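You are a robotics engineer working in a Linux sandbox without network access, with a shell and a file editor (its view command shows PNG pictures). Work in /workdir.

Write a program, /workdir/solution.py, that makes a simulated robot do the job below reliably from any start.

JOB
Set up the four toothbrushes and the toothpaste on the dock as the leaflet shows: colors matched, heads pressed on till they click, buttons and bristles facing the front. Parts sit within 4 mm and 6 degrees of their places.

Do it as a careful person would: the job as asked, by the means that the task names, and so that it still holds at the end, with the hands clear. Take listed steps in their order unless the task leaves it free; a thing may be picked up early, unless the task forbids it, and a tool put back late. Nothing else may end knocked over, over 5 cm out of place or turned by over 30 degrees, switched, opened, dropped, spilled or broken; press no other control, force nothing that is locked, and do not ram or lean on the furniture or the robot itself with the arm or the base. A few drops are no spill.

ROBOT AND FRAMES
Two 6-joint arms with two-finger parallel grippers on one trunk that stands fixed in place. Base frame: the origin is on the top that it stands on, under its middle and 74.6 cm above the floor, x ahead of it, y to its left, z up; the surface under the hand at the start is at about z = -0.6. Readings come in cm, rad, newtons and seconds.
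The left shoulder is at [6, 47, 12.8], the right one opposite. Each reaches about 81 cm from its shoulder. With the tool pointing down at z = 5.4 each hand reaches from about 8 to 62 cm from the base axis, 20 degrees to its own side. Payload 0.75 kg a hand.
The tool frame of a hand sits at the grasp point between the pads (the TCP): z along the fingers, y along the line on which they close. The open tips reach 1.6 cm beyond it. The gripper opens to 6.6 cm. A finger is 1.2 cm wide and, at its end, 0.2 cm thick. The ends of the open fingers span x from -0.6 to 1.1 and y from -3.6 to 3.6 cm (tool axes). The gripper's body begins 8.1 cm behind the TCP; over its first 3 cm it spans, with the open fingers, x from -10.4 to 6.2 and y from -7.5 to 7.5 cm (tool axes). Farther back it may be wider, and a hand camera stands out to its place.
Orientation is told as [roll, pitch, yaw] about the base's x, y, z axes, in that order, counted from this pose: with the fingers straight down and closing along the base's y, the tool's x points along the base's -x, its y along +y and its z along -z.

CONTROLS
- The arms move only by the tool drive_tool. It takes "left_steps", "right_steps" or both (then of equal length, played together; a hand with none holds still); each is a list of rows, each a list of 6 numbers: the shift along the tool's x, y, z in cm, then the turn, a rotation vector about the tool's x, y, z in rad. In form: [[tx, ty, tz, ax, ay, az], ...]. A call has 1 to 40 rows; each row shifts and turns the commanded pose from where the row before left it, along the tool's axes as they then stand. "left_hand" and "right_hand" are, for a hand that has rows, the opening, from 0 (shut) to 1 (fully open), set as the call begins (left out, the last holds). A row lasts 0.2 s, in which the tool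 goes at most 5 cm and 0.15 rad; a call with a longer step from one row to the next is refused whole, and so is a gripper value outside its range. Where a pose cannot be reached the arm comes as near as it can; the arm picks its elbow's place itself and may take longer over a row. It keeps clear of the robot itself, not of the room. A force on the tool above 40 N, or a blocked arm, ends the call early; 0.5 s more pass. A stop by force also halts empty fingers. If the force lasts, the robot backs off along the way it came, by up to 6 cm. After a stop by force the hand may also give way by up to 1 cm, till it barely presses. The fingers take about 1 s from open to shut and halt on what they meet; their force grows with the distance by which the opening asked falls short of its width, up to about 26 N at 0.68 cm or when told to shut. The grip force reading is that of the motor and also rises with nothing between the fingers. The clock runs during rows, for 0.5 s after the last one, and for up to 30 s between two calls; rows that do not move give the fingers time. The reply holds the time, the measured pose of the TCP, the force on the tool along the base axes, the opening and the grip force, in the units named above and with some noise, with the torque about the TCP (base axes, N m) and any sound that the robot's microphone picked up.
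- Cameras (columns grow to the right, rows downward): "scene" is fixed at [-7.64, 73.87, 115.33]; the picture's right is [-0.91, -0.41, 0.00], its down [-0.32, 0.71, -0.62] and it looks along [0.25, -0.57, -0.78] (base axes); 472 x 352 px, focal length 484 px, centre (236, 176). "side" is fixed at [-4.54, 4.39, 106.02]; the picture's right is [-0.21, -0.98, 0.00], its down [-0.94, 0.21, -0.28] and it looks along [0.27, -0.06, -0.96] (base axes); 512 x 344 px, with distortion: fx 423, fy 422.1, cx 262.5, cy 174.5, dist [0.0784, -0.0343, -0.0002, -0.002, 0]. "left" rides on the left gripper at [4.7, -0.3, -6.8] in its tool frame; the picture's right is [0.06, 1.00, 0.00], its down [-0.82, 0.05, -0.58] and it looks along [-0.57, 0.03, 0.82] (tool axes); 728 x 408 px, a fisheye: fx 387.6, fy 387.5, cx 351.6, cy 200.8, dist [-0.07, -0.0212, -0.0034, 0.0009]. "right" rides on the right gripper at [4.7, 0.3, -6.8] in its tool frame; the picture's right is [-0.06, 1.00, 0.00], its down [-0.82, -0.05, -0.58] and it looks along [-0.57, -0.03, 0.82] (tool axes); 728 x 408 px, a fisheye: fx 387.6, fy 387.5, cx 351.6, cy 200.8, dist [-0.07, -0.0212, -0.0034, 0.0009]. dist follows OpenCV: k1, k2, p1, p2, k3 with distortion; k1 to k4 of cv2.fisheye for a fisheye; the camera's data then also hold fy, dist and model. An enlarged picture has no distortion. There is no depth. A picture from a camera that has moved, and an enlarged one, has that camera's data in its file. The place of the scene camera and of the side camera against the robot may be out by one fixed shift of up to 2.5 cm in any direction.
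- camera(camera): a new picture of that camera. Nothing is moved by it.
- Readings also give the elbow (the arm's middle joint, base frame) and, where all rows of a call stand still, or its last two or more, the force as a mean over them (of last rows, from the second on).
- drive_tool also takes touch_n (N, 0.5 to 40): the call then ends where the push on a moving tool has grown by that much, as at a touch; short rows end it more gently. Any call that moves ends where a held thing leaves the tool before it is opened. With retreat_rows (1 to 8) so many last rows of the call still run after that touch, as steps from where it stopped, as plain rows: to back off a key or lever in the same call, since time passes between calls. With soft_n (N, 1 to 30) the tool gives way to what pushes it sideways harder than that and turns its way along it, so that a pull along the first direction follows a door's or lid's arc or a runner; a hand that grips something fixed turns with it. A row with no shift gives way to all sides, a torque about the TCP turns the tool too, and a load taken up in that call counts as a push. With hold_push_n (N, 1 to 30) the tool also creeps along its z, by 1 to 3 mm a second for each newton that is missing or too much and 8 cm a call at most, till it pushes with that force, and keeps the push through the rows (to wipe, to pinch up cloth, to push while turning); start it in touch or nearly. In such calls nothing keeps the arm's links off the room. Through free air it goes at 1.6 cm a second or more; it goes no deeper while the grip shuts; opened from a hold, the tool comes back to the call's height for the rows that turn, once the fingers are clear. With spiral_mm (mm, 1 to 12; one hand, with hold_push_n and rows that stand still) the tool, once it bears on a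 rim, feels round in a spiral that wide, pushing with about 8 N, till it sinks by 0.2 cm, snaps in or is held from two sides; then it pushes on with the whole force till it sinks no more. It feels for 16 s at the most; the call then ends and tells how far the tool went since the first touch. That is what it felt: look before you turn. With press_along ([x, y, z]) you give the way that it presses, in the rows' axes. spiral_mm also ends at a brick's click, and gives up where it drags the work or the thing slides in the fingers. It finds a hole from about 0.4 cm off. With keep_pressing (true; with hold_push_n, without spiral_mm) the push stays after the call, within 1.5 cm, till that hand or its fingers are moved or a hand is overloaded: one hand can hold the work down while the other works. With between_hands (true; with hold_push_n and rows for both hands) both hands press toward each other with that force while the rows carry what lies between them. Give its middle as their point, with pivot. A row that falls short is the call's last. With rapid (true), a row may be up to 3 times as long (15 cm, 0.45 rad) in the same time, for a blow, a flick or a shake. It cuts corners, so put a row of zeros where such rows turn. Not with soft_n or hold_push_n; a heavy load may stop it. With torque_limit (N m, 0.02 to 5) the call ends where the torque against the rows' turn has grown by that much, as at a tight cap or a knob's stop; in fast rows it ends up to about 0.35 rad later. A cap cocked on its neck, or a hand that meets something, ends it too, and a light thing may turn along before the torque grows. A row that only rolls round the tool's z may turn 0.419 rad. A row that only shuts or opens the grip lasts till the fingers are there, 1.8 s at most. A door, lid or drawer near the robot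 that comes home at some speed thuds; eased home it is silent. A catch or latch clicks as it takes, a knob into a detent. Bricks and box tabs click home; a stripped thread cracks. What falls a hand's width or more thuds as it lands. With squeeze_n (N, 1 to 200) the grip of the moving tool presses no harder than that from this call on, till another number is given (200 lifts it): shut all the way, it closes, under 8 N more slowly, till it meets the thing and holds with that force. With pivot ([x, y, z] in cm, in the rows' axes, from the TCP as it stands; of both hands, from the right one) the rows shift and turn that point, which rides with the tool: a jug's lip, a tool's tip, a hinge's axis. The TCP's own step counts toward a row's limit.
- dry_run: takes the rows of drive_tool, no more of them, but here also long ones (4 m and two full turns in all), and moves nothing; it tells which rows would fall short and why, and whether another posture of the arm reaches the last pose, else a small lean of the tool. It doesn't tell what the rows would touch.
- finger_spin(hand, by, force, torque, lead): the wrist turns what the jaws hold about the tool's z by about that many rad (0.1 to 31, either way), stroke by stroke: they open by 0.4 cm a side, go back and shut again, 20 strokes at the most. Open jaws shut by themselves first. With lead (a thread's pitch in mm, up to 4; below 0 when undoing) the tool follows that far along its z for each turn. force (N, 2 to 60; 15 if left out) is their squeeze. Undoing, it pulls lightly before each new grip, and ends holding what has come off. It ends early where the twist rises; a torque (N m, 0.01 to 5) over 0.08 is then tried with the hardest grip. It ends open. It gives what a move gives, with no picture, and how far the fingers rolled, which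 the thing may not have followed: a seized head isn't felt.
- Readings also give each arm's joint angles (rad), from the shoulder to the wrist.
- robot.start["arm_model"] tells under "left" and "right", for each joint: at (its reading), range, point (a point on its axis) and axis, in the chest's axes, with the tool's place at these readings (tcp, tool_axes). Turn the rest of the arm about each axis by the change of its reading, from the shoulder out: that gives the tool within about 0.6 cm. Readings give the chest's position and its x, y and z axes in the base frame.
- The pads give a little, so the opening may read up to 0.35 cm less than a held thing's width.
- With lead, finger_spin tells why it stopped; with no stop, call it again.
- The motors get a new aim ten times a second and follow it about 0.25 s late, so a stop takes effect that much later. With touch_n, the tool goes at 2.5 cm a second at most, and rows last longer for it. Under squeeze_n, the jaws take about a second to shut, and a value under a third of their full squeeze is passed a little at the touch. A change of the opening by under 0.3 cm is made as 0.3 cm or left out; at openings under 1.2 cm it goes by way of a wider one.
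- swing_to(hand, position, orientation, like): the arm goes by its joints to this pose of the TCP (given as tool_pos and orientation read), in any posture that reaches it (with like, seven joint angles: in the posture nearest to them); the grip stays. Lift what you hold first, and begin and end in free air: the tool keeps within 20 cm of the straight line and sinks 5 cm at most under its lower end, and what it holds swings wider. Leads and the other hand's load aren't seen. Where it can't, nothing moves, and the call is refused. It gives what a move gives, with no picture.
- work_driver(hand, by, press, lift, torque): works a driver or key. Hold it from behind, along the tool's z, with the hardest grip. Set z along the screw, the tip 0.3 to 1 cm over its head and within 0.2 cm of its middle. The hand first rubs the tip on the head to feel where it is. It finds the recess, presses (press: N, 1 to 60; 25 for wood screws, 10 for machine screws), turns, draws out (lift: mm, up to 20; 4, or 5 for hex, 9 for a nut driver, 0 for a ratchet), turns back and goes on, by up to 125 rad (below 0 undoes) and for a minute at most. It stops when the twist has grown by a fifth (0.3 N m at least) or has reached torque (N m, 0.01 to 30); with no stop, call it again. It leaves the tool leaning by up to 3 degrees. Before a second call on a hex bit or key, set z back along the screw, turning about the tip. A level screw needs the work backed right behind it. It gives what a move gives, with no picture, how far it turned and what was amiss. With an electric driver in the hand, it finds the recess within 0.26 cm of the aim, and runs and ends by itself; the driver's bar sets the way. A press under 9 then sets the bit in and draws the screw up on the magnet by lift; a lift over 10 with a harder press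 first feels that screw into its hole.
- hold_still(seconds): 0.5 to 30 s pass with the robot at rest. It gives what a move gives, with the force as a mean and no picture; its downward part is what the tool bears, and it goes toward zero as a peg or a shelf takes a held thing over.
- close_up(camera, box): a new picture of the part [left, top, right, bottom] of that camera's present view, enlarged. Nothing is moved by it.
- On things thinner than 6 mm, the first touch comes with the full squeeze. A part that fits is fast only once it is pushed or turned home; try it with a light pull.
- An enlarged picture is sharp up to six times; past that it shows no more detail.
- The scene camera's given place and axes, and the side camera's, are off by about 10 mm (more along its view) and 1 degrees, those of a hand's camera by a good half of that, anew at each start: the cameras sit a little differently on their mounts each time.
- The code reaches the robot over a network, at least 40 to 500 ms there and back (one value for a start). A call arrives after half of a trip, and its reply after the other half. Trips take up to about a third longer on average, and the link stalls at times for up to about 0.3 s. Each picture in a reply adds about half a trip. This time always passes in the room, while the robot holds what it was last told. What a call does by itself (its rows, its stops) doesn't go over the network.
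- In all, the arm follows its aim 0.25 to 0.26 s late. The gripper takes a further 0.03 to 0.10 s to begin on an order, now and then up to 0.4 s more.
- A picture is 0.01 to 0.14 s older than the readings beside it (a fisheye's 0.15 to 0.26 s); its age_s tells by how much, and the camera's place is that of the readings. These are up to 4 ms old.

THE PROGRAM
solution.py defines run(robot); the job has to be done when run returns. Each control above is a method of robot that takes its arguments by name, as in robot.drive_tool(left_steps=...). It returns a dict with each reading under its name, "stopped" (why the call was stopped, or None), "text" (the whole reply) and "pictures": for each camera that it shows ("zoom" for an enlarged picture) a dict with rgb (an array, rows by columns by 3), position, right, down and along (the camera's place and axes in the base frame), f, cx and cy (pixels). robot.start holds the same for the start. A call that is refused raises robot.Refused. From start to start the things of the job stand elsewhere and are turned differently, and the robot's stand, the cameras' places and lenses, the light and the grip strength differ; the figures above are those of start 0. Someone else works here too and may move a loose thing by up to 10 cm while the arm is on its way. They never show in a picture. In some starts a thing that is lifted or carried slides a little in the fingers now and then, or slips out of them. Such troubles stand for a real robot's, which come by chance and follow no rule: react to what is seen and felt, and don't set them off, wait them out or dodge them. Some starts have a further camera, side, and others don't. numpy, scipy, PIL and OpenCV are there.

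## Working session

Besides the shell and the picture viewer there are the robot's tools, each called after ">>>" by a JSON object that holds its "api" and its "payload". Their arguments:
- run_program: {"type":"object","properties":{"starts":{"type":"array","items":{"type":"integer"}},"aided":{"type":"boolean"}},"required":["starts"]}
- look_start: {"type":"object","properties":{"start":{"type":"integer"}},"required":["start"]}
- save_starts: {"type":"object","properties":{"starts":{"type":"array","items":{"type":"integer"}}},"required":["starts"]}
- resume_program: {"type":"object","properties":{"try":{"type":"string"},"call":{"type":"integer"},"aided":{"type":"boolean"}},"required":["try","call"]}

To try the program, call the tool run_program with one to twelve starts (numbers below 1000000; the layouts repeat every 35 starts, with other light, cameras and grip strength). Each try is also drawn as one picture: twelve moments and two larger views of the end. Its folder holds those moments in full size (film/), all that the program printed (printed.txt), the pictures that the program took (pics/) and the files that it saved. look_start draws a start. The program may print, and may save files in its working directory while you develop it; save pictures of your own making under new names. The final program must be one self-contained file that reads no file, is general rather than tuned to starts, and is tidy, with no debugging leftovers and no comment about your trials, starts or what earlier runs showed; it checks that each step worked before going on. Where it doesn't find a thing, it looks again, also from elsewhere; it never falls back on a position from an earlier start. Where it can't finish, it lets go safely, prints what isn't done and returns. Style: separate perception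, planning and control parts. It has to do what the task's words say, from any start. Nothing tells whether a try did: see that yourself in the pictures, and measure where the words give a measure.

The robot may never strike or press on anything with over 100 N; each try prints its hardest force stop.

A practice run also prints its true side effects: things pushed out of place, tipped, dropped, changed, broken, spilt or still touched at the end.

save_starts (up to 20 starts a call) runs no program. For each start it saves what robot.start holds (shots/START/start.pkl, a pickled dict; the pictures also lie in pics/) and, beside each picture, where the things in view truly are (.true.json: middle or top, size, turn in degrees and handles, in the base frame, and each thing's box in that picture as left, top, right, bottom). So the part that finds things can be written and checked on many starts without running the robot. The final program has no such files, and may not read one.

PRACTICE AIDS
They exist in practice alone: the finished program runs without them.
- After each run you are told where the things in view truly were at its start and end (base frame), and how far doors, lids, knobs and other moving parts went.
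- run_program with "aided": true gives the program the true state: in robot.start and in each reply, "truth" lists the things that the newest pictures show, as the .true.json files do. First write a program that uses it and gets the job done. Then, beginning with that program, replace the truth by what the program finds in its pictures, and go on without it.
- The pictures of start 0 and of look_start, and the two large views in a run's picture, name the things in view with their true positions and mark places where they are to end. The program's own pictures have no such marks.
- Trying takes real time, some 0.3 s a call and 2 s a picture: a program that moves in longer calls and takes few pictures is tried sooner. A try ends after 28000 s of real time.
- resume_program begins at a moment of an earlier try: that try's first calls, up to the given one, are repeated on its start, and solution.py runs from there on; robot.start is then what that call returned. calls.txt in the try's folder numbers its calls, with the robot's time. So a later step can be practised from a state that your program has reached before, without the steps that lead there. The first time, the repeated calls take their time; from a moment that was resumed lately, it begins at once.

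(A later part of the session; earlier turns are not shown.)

```bash
cd /workdir && ls src dev runs && wc -l src/*.py && cat src/00_geometry.py src/05_arm.py
```

```text
dev:
__pycache__
build.py
cal.pkl
cal1.py
cal2.py
cal3.py
calib.pkl
e_survey.py
g_dock.py
g_fing.py
g_hand.py
g_handle.py
g_head.py
g_parts.py
geo.py
hooks.py
k0.py
layouts.py
leaf10.pkl
leaf5.pkl
lib.py
mock.py
mont.py
sv.py
t.py

runs:
003_start5
004_start5
006_start0
006_start10
006_start23
006_start5
007_start0
007_start10
007_start5
008_start10
008_start23
009_start0
010_start0
011_start13
011_start19
011_start28
011_start5
011_start6
011_start7
011_start8

src:
00_geometry.py
05_arm.py
10_shapes.py
15_models.py
20_view.py
30_fit.py
35_search.py
37_detect.py
50_paths.py
70_control.py
80_job.py
  116 src/00_geometry.py
   70 src/05_arm.py
  123 src/10_shapes.py
  150 src/15_models.py
   73 src/20_view.py
   85 src/30_fit.py
   98 src/35_search.py
   39 src/37_detect.py
  104 src/50_paths.py
  136 src/70_control.py
  104 src/80_job.py
 1098 total
"""Set up the toothbrush station: handles, rings, heads, covers and toothpaste, in the leaflet's order.

The file has five parts: geometry and models, perception, planning, control and the job itself.
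Lengths are in cm, angles in rad.  A pose is a 4x4 matrix.  A part's frame has its origin in the
middle of its foot, z up its axis and -y toward its front (button, bristles, the dock's FRONT).
"""
from functools import cached_property

import cv2
import numpy as np
from scipy.optimize import least_squares, linear_sum_assignment
from scipy.sparse.csgraph import dijkstra
from scipy.spatial.transform import Rotation

cv2.setNumThreads(1)
DEG = np.pi / 180
RANDOM = np.random.default_rng(1)


class Setback(Exception):
    """A step did not work out; the caller looks again and tries anew."""


# ======================================================================================
# Geometry
# ======================================================================================

def turn(axis, angle):
    """Pose(s) turned about the x (0), y (1) or z (2) axis."""
    angle = np.asarray(angle, float)
    pose = np.zeros(angle.shape + (4, 4))
    i, j = (axis + 1) % 3, (axis + 2) % 3
    pose[..., axis, axis] = pose[..., 3, 3] = 1
    pose[..., i, i] = pose[..., j, j] = np.cos(angle)
    pose[..., j, i] = np.sin(angle)
    pose[..., i, j] = -pose[..., j, i]
    return pose


def shift(offset):
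    """Pose(s) shifted by the offset."""
    offset = np.asarray(offset, float)
    pose = np.tile(np.eye(4), offset.shape[:-1] + (1, 1))
    pose[..., :3, 3] = offset
    return pose


def up(height):
    return shift([0, 0, height])


def inverse(pose):
    return np.linalg.inv(pose)


def apply(pose, points):
    """Points (n x 3) carried by a pose or by a stack of poses."""
    return points @ np.swapaxes(pose[..., :3, :3], -1, -2) + pose[..., None, :3, 3]


def from_twist(twist):
    """Pose from a shift and a rotation vector."""
    pose = shift(twist[:3])
    pose[:3, :3] = Rotation.from_rotvec(twist[3:]).as_matrix()
    return pose


def to_twist(pose):
    return np.concatenate([pose[..., :3, 3], Rotation.from_matrix(pose[..., :3, :3]).as_rotvec()], -1)


def adjoint(pose):
    """Matrix that takes a small twist from the pose's own frame to the outer frame."""
    rotation = pose[:3, :3]
    return np.block([[rotation, np.cross(pose[:3, 3], rotation.T).T], [np.zeros((3, 3)), rotation]])


def spread(pose, frame, shifts, turns):
    """Covariance, in the frame of `pose`, of independent shifts and turns along the axes of `frame`."""
    root = adjoint(inverse(pose) @ frame) * np.r_[np.broadcast_to(shifts, 3), np.broadcast_to(turns, 3)]
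    return root @ root.T


def norm(vectors):
    return np.sqrt(np.einsum('...i,...i', vectors, vectors))


def unit(vectors):
    return vectors / (norm(vectors)[..., None] + 1e-12)


def wrap(angle):
    return (angle + np.pi) % (2 * np.pi) - np.pi


def yaw_of(pose):
    return np.arctan2(pose[1, 0] - pose[0, 1], pose[0, 0] + pose[1, 1])


def tilt_of(pose):
    return np.arccos(np.clip(pose[2, 2], -1, 1))


def upright(x, y, yaw, z=0.0):
    return shift([x, y, z]) @ turn(2, yaw)


def between(first, last, shares):
    """Poses on the straight way from one pose to another."""
    twist = to_twist(inverse(first) @ last)
    return np.array([first @ from_twist(share * twist) for share in shares])


def grid(low, high, step):
    """Points (x, y) that cover a rectangle."""
    return np.mgrid[low[0]:high[0]:step, low[1]:high[1]:step].reshape(2, -1).T.astype(float)
# Joint angles are kept in the right arm's sense; MIRROR turns an arm's readings into that.
SIDES = ('left', 'right')
MIRROR = {'left': np.array([-1, 1, 1, -1, 1, -1]), 'right': np.ones(6)}
# The ranges leave out the stretched elbow and the straight wrist, where the tool cannot be steered.
JOINT_LOW = np.array([-2.9, -1.7, 0.45, -2.95, 0.22, -2.95])
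JOINT_HIGH = np.array([2.9, 1.17, 2.95, 2.95, 2.15, 2.95])
UPPER_ARM, FOREARM, HAND_LENGTH = np.array([5.955, 0, 30.0]), 30.0, 19.97
FULL_OPENING = 6.6
DOWN = turn(1, np.pi)


class Kinematics:
    """An arm's geometry, with its errors: joint offsets and twists of its base and of its camera's mount."""

    ERROR_SIZES = np.repeat([0.015, 0.05, 0.6, 0.01, 0.6, 0.008], 3)

    def __init__(self, shoulder, mount, errors=np.zeros(18)):
        self.offsets = errors[:6]
        self.base = shift(shoulder) @ from_twist(errors[6:12])
        self.mount = mount @ from_twist(errors[12:])

    def links(self, q):
        """Poses of the elbow, the wrist and the tool for joint readings (... x 6)."""
        q = q + self.offsets
        elbow = self.base @ turn(2, q[..., 0]) @ turn(1, q[..., 1]) @ shift(UPPER_ARM)
        wrist = elbow @ turn(1, q[..., 2] - np.pi / 2) @ shift([FOREARM, 0, 0]) @ turn(0, q[..., 3])
        tool = wrist @ turn(1, q[..., 4]) @ turn(0, q[..., 5]) @ (turn(1, np.pi / 2) @ up(HAND_LENGTH))
        return elbow, wrist, tool

    def tool(self, q):
        return self.links(q)[2]

    def camera(self, q):
        return self.tool(q) @ self.mount

    def angles(self, tool):
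        """Joint readings for tool poses, with the wrist bent forward; nan if out of reach."""
        tool = inverse(self.base) @ tool
        wrist = tool[..., :3, 3] - HAND_LENGTH * tool[..., :3, 2]
        upper, crook, span = norm(UPPER_ARM), np.arctan2(UPPER_ARM[0], UPPER_ARM[2]), norm(wrist)
        span = np.where((span > 5) & (span < upper + FOREARM), span, np.nan)
        q0 = np.arctan2(wrist[..., 1], wrist[..., 0])
        q1 = (np.arccos(wrist[..., 2] / span) - crook
              - np.arccos((upper ** 2 + span ** 2 - FOREARM ** 2) / (2 * upper * span)))
        q2 = np.arccos((span ** 2 - upper ** 2 - FOREARM ** 2) / (2 * upper * FOREARM)) + crook
        rest = turn(1, np.pi / 2 - q1 - q2) @ turn(2, -q0) @ tool @ turn(1, -np.pi / 2)
        return np.stack([q0, q1, q2, np.arctan2(rest[..., 1, 0], -rest[..., 2, 0]),
                         np.arccos(np.clip(rest[..., 0, 0], -1, 1)),
                         np.arctan2(rest[..., 0, 1], rest[..., 0, 2])], -1) - self.offsets


def hand_balls(opening):
    """Balls (x, y, z, r) that cover the hand, in the tool's frame."""
    finger = np.array([[0, 0.12, 1.42, 0.2], [0.6, 0.12, 1.42, 0.2], [-0.15, 0.3, 0.9, 0.35], [0.65, 0.3, 0.9, 0.35],
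                       [-0.35, 0.5, 0.1, 0.5], [0.7, 0.5, 0.1, 0.5], [-0.6, 0.85, -1, 0.75], [0.8, 0.85, -1, 0.75],
                       [-1, 1.3, -2.5, 1.05], [1, 1.3, -2.5, 1.05], [-1.6, 1.65, -4.5, 1.3], [1.9, 1.65, -4.5, 1.3],
                       [-0.9, 1.7, -6.7, 1.4], [1.1, 1.7, -6.7, 1.4]]) + [0, opening / 2, 0, 0]
    half = np.vstack([finger, [[-0.6, 6.3, -8.9, 1.7], [0.9, 6.3, -8.9, 1.7], [0.1, 3.4, -9, 2.2],
                               [-9.7, 1, -11.1, 1.9]]])
    middle = [[5.1, 0, -8.2, 1.2], [3.2, 0, -8.5, 0.8], [-6.7, 0, -12.3, 2.5], [-0.4, 0, -11.3, 3.6],
              [0, 0, -15.5, 3.7], [0, 0, -20, 4]]
    return np.vstack([half, half * [1, -1, 1, 1], middle])


def finger_hulls(opening):
    """Corners of the convex pieces of both fingers, in the tool's frame."""
    slices = [(1.65, -0.25, 0.85, 0, 0.25), (-3.2, -2.3, 2.2, 0.4, 2.5), (-4.6, -2.9, 3.2, 0.5, 2.7),
              (-7.5, -2, 2.3, 0.3, 2.7)]
    return [np.array([[x, side * (y + opening / 2), z] for z, *span in pair for x in span[:2] for y in span[2:]])
            for pair in zip(slices, slices[1:]) for side in (1, -1)]
```

```bash
cd /workdir && cat src/10_shapes.py src/15_models.py src/20_view.py
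```

```text
# ======================================================================================
# Models of the things
# ======================================================================================

class Shape:
    """A thing's build: solids that block, hide and cast outlines, fixed edges such as rims, and probes,
    each two points on the thing and two beside it, by which it is told from its surroundings."""

    def __init__(self, name, slender=False):
        self.name, self.slender = name, slender
        self.probes = np.zeros((0, 4, 3))
        self.cones = np.zeros((0, 6))     # x, y, z0, r0, z1, r1
        self.boxes = np.zeros((0, 2, 3))  # low corner, high corner
        self.flanks = np.zeros((0, 6))    # x, y, z, r, dr/dz, weight
        self.marks = np.zeros((0, 7))     # point, tangent, weight

    def lathe(self, profile, step, weight=1.0, at=(0, 0)):
        """Add a solid of revolution, given as (z, r) pairs."""
        for (z0, r0), (z1, r1) in zip(profile, profile[1:]):
            self.cones = np.vstack([self.cones, [*at, z0, r0, z1, r1]])
            count = round((z1 - z0) / step)
            slope = (r1 - r0) / (z1 - z0)
            for z in z0 + (np.arange(count) + 0.5) * (z1 - z0) / max(count, 1):
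                self.flanks = np.vstack([self.flanks, [*at, z, r0 + slope * (z - z0), slope, weight]])
        return self

    def box(self, low, high):
        self.boxes = np.concatenate([self.boxes, [[low, high]]])
        return self

    def loop(self, points, weight=1.0):
        """Add a smooth closed edge through the points."""
        tangents = unit(np.roll(points, -1, 0) - np.roll(points, 1, 0))
        self.marks = np.vstack([self.marks, np.c_[points, tangents, np.full(len(points), weight)]])
        return self

    def rim(self, z, r, count, weight=1.0, at=(0, 0)):
        angles = (np.arange(count) + 0.5) * 2 * np.pi / count
        return self.loop(np.c_[at[0] + r * np.cos(angles), at[1] + r * np.sin(angles), np.full(count, z)], weight)

    def line(self, corners, step, weight=1.0):
        """Add straight edges from corner to corner."""
        corners = np.array(corners, float)
        for a, b in zip(corners, corners[1:]):
            count = max(1, round(norm(b - a) / step))
            for share in (np.arange(count) + 0.5) / count:
                self.marks = np.vstack([self.marks, [*(a + share * (b - a)), *unit(b - a), weight]])
        return self

    def probe(self, middles, inner, outer, way=(1, 0, 0)):
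        """Add probes across the thing; on a slender thing they turn to face the camera."""
        reach = np.outer([inner, -inner, outer, -outer], way)
        self.probes = np.concatenate([self.probes, np.array(middles, float)[:, None] + reach])
        return self

    @cached_property
    def bounds(self):
        x, y, z0, r0, z1, r1 = self.cones.T
        r = np.maximum(r0, r1)
        corners = np.vstack([np.c_[x - r, y - r, z0], np.c_[x + r, y + r, z1], self.boxes.reshape(-1, 3)])
        return np.array([corners.min(0), corners.max(0)])

    @property
    def height(self):
        return self.bounds[1, 2]

    @property
    def corners(self):
        return np.stack(np.meshgrid(*self.bounds.T), -1).reshape(-1, 3)

    def radius(self, z):
        return np.interp(z, self.cones[:, [2, 4]].ravel(), self.cones[:, [3, 5]].ravel())

    def distance(self, points, far):
        """Distance of points from the solids, up to `far`."""
        near = ((points > self.bounds[0] - far) & (points < self.bounds[1] + far)).all(-1)
        p = points[near][:, None]
        x, y, z0, r0, z1, r1 = self.cones.T
        z = np.clip(p[..., 2], z0, z1)
        outward = np.hypot(p[..., 0] - x, p[..., 1] - y) - r0 - (r1 - r0) * (z - z0) / (z1 - z0)
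        result = np.full(points.shape[:-1], float(far))
        result[near] = np.hstack([np.hypot(np.maximum(outward, 0), p[..., 2] - z),
                                  norm(p - np.clip(p, self.boxes[:, 0], self.boxes[:, 1]))]).min(1, initial=far)
        return result

    def edges(self, eye):
        """All edge samples (point, tangent, weight) for an eye in the shape's frame, hidden or not."""
        x, y, z, r, slope, weight = self.flanks.T
        toward = np.arctan2(eye[1] - y, eye[0] - x)
        cosine = (r + slope * (eye[2] - z)) / (np.hypot(eye[0] - x, eye[1] - y) + 1e-9)
        samples = [self.marks]
        for side in (1, -1):
            angle = toward + side * np.arccos(np.clip(cosine, -1, 1))
            c, s = np.cos(angle), np.sin(angle)
            samples.append(np.stack([x + r * c, y + r * s, z, slope * c, slope * s, np.ones_like(z),
                                     weight * (np.abs(cosine) < 0.95)], 1))
        return np.vstack(samples)

    def outline(self, eye):
        """The edge samples that the shape itself does not hide."""
        samples = self.edges(eye)
        return samples[(samples[:, 6] > 0) & ~self.hides(eye, samples[:, :3], -0.015)]

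    def hides(self, eye, points, margin):
        """Which points lie behind the solids, grown by the margin."""
        ray = eye - points + 1e-9
        hidden = np.zeros(len(points), bool)
        if len(self.cones):
            x, y, z0, r0, z1, r1 = self.cones.T
            slope = (r1 - r0) / (z1 - z0)
            (px, py, pz), (dx, dy, dz) = points.T[..., None], ray.T[..., None]
            ta, tb = (z0 - margin - pz) / dz, (z1 + margin - pz) / dz
            first, last = np.maximum(np.minimum(ta, tb), 0), np.minimum(np.maximum(ta, tb), 1)
            radius, growth = r0 + margin + slope * (pz - z0), slope * dz
            a = dx * dx + dy * dy - growth * growth
            b = (px - x) * dx + (py - y) * dy - radius * growth
            c = (px - x) ** 2 + (py - y) ** 2 - radius * radius
            for t in (first, last, np.clip(-b / (a + 1e-12), first, last)):
                hidden |= ((first < last) & ((a * t + 2 * b) * t + c < 0)).any(1)
        for low, high in self.boxes:
            ta, tb = (low - margin - points) / ray, (high + margin - points) / ray
            hidden |= np.maximum(np.minimum(ta, tb).max(1), 0) < np.minimum(np.maximum(ta, tb).min(1), 1)
        return hidden
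COLOURS = ('blue', 'pink', 'green', 'orange')
SOCKET_X = {'blue': -12.5, 'pink': -6.5, 'green': -0.5, 'orange': 5.5, 'teal': 12.2}
SOCKET_FLOOR, SOCKET_TOP = 1.5, 4.2
HANDLE_SHOULDER, RING_HEIGHT, TRAY_TOP = 12.17, 0.7, 0.8
LEAFLET_LEAN = turn(0, -32 * DEG)


def on_axis(heights):
    return np.outer(heights, [0, 0, 1.0])


def build_dock():
    shape = Shape('dock')
    for colour, x in SOCKET_X.items():
        outer, inner = (2.285, 1.86) if colour == 'teal' else (1.937, 1.497)
        shape.lathe([(SOCKET_FLOOR, outer), (SOCKET_TOP, outer)], 0.9, 0.5, (x, 0))
        shape.rim(SOCKET_TOP, outer, 20, 0.7, (x, 0)).rim(SOCKET_TOP, inner, 20, 1, (x, 0))
        if colour != 'teal':
            shape.rim(1.62, outer + 0.01, 16, 1, (x, 0)).rim(2.34, outer + 0.01, 16, 1, (x, 0))
    border = [(13.763 * sx + 2.225 * np.cos(angle), 2.256 * sy + 2.225 * np.sin(angle))
              for quarter, (sx, sy) in enumerate([(1, 1), (-1, 1), (-1, -1), (1, -1)])
              for angle in (quarter + np.linspace(0, 1, 5)) * np.pi / 2]
    for z, weight in ((1.376, 1), (0.287, 0.6)):
        shape.line([(x, y, z) for x, y in border + border[:1]], 1.1, weight)
    for x, y in ((15.9, 2), (13.5, 4.4), (15.1, 3.6)):
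        shape.box([-x, -y, 0], [x, y, 1.3])
    shape.probe([(x, 0, 1.5) for x in (-13, -9.5, -3.5, 2.5, 8.7, 13)], 3.2, 6.5, (0, 1, 0))
    return shape.probe([(0, y, 1.5) for y in (-2, 2)], 14.7, 18)


def build_tray():
    shape = Shape('tray').box([-11, -8, 0], [11, 8, TRAY_TOP])
    shape.line([(x, y, TRAY_TOP) for x, y in ((11, 8), (-11, 8), (-11, -8), (11, -8), (11, 8))], 1)
    for x in (-8.25, -2.75, 2.75, 8.25):
        shape.lathe([(TRAY_TOP, 0.95), (1.5, 0.95)], 9, at=(x, 5.5)).rim(1.5, 0.95, 12, 1, (x, 5.5))
        shape.lathe([(TRAY_TOP, 0.9), (1.9, 0.4)], 9, at=(x, 0))
        shape.lathe([(TRAY_TOP, 0.22), (1.7, 0.22)], 9, at=(x, -5.5))
    shape.probe([(x, 0, TRAY_TOP) for x in (-9.5, 0, 9.5)], 7, 9.5, (0, 1, 0))
    return shape.probe([(0, y, TRAY_TOP) for y in (-6.5, -3, 3, 6.5)], 10, 12.5)


def build_leaflet():
    shape = Shape('leaflet').box([-21.1, 0, 0], [21.1, 14, 31])
    shape.line([(-21.1, 0, 28), (-21.1, 0, 0.7), (21.1, 0, 0.7), (21.1, 0, 28)], 1)
    ends = [[(x, 0, z), (x, 0, z + 1.5), (1.2 * x, 0, z), (1.3 * x, 0, z)] for x in (-19.8, 19.8) for z in (2, 5)]
    foot = [[(x, 0, 2.1), (x + 1, 0, 2.4), (x, -1, -0.6), (x + 1, -1.6, -1)] for x in (-19, -10, -2, 8, 18)]
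    shape.probes = np.array(ends + foot)
    return shape


def build_handle():
    shape = Shape('handle', slender=True)
    shape.lathe([(0, 1.44), (3, 1.47), (8.5, 1.45), (10.3, 1.39), (HANDLE_SHOULDER, 1.3)], 0.45)
    shape.lathe([(HANDLE_SHOULDER, 0.552), (12.78, 0.552)], 0.2).lathe([(12.78, 0.233), (14.8, 0.233), (15, 0.12)], 0.2)
    shape.rim(0.05, 1.44, 20, 0.5).rim(2.87, 1.48, 20).rim(3.2, 1.48, 20)
    shape.rim(HANDLE_SHOULDER, 1.3, 24).rim(12.78, 0.552, 12)
    return shape.probe(on_axis([0.8, 4, 7, 9.5, 11.6]), 0.6, 2.1)


def build_ring():
    shape = Shape('ring').lathe([(0, 1.295), (RING_HEIGHT, 1.295)], 0.3)
    shape.rim(RING_HEIGHT, 1.295, 32).rim(0, 1.295, 32).rim(RING_HEIGHT, 0.625, 20)
    for angle in np.arange(3) * np.pi / 3:
        shape.probe(on_axis([RING_HEIGHT]), 0.95, 2, (np.cos(angle), np.sin(angle), 0))
    return shape


def build_head():
    shape = Shape('head', slender=True)
    shape.lathe([(0, 1), (0.53, 1), (2.25, 0.595), (4.07, 0.37), (5.5, 0.333)], 0.18)
    shape.rim(0, 0.98, 20, 0.5).rim(0.1, 1.01, 20).rim(0.42, 1.01, 20).box([-0.5, -0.5, 5.5], [0.5, 0.4, 7.6])
    return shape.probe(on_axis([0.9]), 0.45, 1.5).probe(on_axis([2]), 0.2, 1.2).probe(on_axis([3.4, 4.8]), 0, 0.85)


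def build_cover():
    shape = Shape('cover', slender=True).lathe([(0, 1.28), (7.9, 1.27), (8.4, 0.49)], 0.3)
    shape.rim(0, 1.28, 20).rim(8.4, 0.49, 10).rim(7.9, 1.27, 16, 0.5)
    return shape.probe(on_axis([0.5, 2.3, 4, 5.7, 7.5]), 1.25, 2.1)


def build_paste():
    shape = Shape('toothpaste', slender=True)
    shape.lathe([(0, 1.8), (3.57, 1.81), (10.59, 1.815), (13.78, 1.745), (14.2, 1.39)], 0.5)
    shape.rim(0.15, 1.8, 24, 0.5).rim(3.57, 1.82, 24).rim(10.59, 1.82, 24).rim(11.49, 1.8, 24).rim(14.2, 1.39, 24)
    return shape.probe(on_axis([4.5, 7, 9.7, 13]), 1, 2.5)


DOCK, TRAY, LEAFLET = build_dock(), build_tray(), build_leaflet()
HANDLE, RING, HEAD, COVER, PASTE = build_handle(), build_ring(), build_head(), build_cover(), build_paste()
TRUNK = Shape('trunk').lathe([(0, 6.3), (5, 6.3), (14, 4), (100, 3)], 999)
ARM_BASE = Shape('arm base').box([-22, -10.2, 0], [10.2, 10.2, 1.2]).lathe([(1, 9), (2.5, 6.5), (17, 6)], 999)
ARM_BASE.box([-19, -5, 0], [0, 5, 6])
PARKED_ARM = Shape('parked arm').box([-20, -8, 20], [28, 8, 70])


class Thing:
    """A thing on the table: its shape and colour, its pose (None while unknown) and what it belongs on."""

    def __init__(self, shape, colour, support=None, seat=None):
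        self.shape, self.colour, self.support, self.seat = shape, colour, support, seat
        self.name = f'{colour} {shape.name}'
        self.pose = None
        self.seated = False

    @property
    def middle(self):
        return apply(self.pose, self.shape.bounds).mean(0)

    @property
    def corners(self):
        return apply(self.pose, self.shape.corners)

    @property
    def goal(self):
        return self.support.pose @ self.seat


class Scene:
    """All that is known of the table, whose top is the plane z = 0.  `parts` is in the leaflet's order."""

    def __init__(self, shoulders):
        self.dock, self.tray, self.leaflet = Thing(DOCK, 'white'), Thing(TRAY, 'wood'), Thing(LEAFLET, 'white')
        sockets = {colour: shift([x, 0, SOCKET_FLOOR]) for colour, x in SOCKET_X.items()}
        handles = [Thing(HANDLE, colour, self.dock, sockets[colour]) for colour in COLOURS]
        on_ring = up(HANDLE_SHOULDER + RING_HEIGHT)
        self.steps = [handles,
                      [Thing(RING, handle.colour, handle, up(HANDLE_SHOULDER)) for handle in handles],
                      [Thing(HEAD, handle.colour, handle, on_ring) for handle in handles],
                      [Thing(COVER, 'clear', handle, on_ring) for handle in handles],
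                      [Thing(PASTE, 'teal', self.dock, sockets['teal'])]]
        self.parts = sum(self.steps, [])
        self.things = [self.dock, self.tray, self.leaflet] + self.parts
        self.bases = {side: upright(*shoulder[:2], 0) for side, shoulder in shoulders.items()}

    def solids(self, without=()):
        """(shape, pose) of all that stands on the table."""
        things = [(thing.shape, thing.pose) for thing in self.things if thing.pose is not None and thing not in without]
        return things + [(TRUNK, np.eye(4))] + [(ARM_BASE, pose) for pose in self.bases.values()]

    def screens(self, without=()):
        """The solids that cannot be seen through."""
        return [(shape, pose) for shape, pose in self.solids(without) if shape is not COVER]

    def ground(self, points):
        """The points (x, y) with the height of what a thing would rest on there."""
        points = np.pad(points[:, :2], ((0, 0), (0, 1)))
        for thing, top in ((self.tray, TRAY_TOP), (self.dock, SOCKET_FLOOR)):
            if thing.pose is not None:
                points[(np.abs(apply(inverse(thing.pose), points)) < thing.shape.bounds[1])[:, :2].all(1), 2] = top
        return points
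# ======================================================================================
# Perception
# ======================================================================================

# Colours as log(red / green) and log(blue / green).
TINTS = {'blue': (-0.6, 0.7), 'pink': (0.24, 0.13), 'green': (-0.6, -0.5), 'orange': (0.42, -0.62),
         'teal': (-1.1, 0.03), 'wood': (0.1, -0.2)}


class View:
    """An undistorted picture with its camera's pose; `free` marks the pixels that the fingers leave."""

    def __init__(self, picture, pose):
        light = cv2.GaussianBlur(np.square(picture['rgb'], dtype=np.float32), (0, 0), 0.8)
        self.rgb = np.rint(np.sqrt(light)).astype(np.uint8)
        self.f = picture['f']
        self.centre = np.array([picture['cx'], picture['cy']]) - 0.5
        self.size = np.array(self.rgb.shape[1::-1])
        self.free = np.ones(self.rgb.shape[:2], np.uint8)
        self.place(pose)

    def place(self, pose):
        self.pose, self.back, self.eye = pose, inverse(pose), pose[:3, 3]

    def project(self, points):
        local = points @ self.back[:3, :3].T + self.back[:3, 3]
        return local[..., :2] / np.maximum(local[..., 2:], 1e-3) * self.f + self.centre

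    def shows(self, points):
        pixels = self.project(points)
        inside = ((pixels > 3) & (pixels < self.size - 4)).all(-1)
        cells = np.where(inside[..., None], pixels + 0.5, 0).astype(int)
        return inside & (self.free[cells[..., 1], cells[..., 0]] > 0)

    def cover(self, corners, margin):
        """Mark the pixels behind a convex body as not free."""
        hull = cv2.convexHull(np.clip(self.project(corners), -1e5, 1e5).astype(np.int32))
        cv2.fillConvexPoly(self.free, hull, 0)
        cv2.polylines(self.free, [hull], True, 0, int(2 * margin) + 1)

    def cue(self, colour):
        """How well each pixel goes with a colour, from 0 to 1.  Clear things show only by their edges."""
        rgb = self.rgb.astype(np.float32)
        if colour == 'white':
            grey = np.minimum(np.minimum(rgb[..., 0], rgb[..., 1]), rgb[..., 2])
            return np.log(np.maximum(grey, 60) / 60) / 1.45
        logs = np.log(rgb + 8)
        if colour == 'clear':
            grey = cv2.GaussianBlur(np.log(rgb @ np.float32([0.2, 0.4, 0.4]) + 30), (0, 0), 1)
            slope = cv2.magnitude(cv2.Sobel(grey, -1, 1, 0), cv2.Sobel(grey, -1, 0, 1)) / 8
            return cv2.dilate(slope / (slope + 0.012), np.ones((5, 5), np.uint8))
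        tint = np.float32(TINTS[colour])
        chroma = logs[..., ::2] - logs[..., 1:2]
        along, aside = chroma @ tint / (tint @ tint), chroma @ (tint[::-1] * np.float32([1, -1])) / (tint @ tint)
        return np.clip(np.minimum(along, 1) - np.maximum(np.abs(aside) - 0.2 * along, 0), 0, 1)

    def edges_across(self, pixels, normals, reach, keep=5):
        """Offsets and strengths (0 to 1) of the clearest edges on a line across each pixel."""
        across = np.arange(-reach - 2, reach + 3)[None, :, None] * normals[:, None] + pixels[:, None]
        along = normals[:, None, ::-1] * [1, -1]
        lines = [cv2.remap(self.rgb, (across + side * along).astype(np.float32), None, cv2.INTER_LINEAR,
                           borderMode=cv2.BORDER_REPLICATE).astype(np.float32) for side in (-3, -1, 1, 3)]
        mean = sum(lines) / 4
        light = mean ** 2.4
        rise = norm(light[:, 2:] - light[:, :-2])
        askew = norm(lines[3] - lines[0])[:, 2:-2] / 3
        before, here, after = rise[:, :-2], rise[:, 1:-1], rise[:, 2:]
        contrast = np.maximum(norm(mean[:, 3:-1] - mean[:, 1:-3]) - askew, 0) / (mean[:, 2:-2].mean(2) + 60)
        strength = np.where((here > before) & (here >= after), contrast ** 2 / (contrast ** 2 + 0.03 ** 2), 0)
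        offset = np.arange(-reach, reach + 1) + 0.5 * (after - before) / np.maximum(2 * here - before - after, 1e-3)
        best = np.argsort(strength * (np.abs(np.arange(-reach, reach + 1)) * 0.3 / reach - 1), 1)[:, :keep]
        strength = np.take_along_axis(strength, best, 1)
        return np.where(strength > 0, np.take_along_axis(offset, best, 1), 0).astype(np.float32), strength
```

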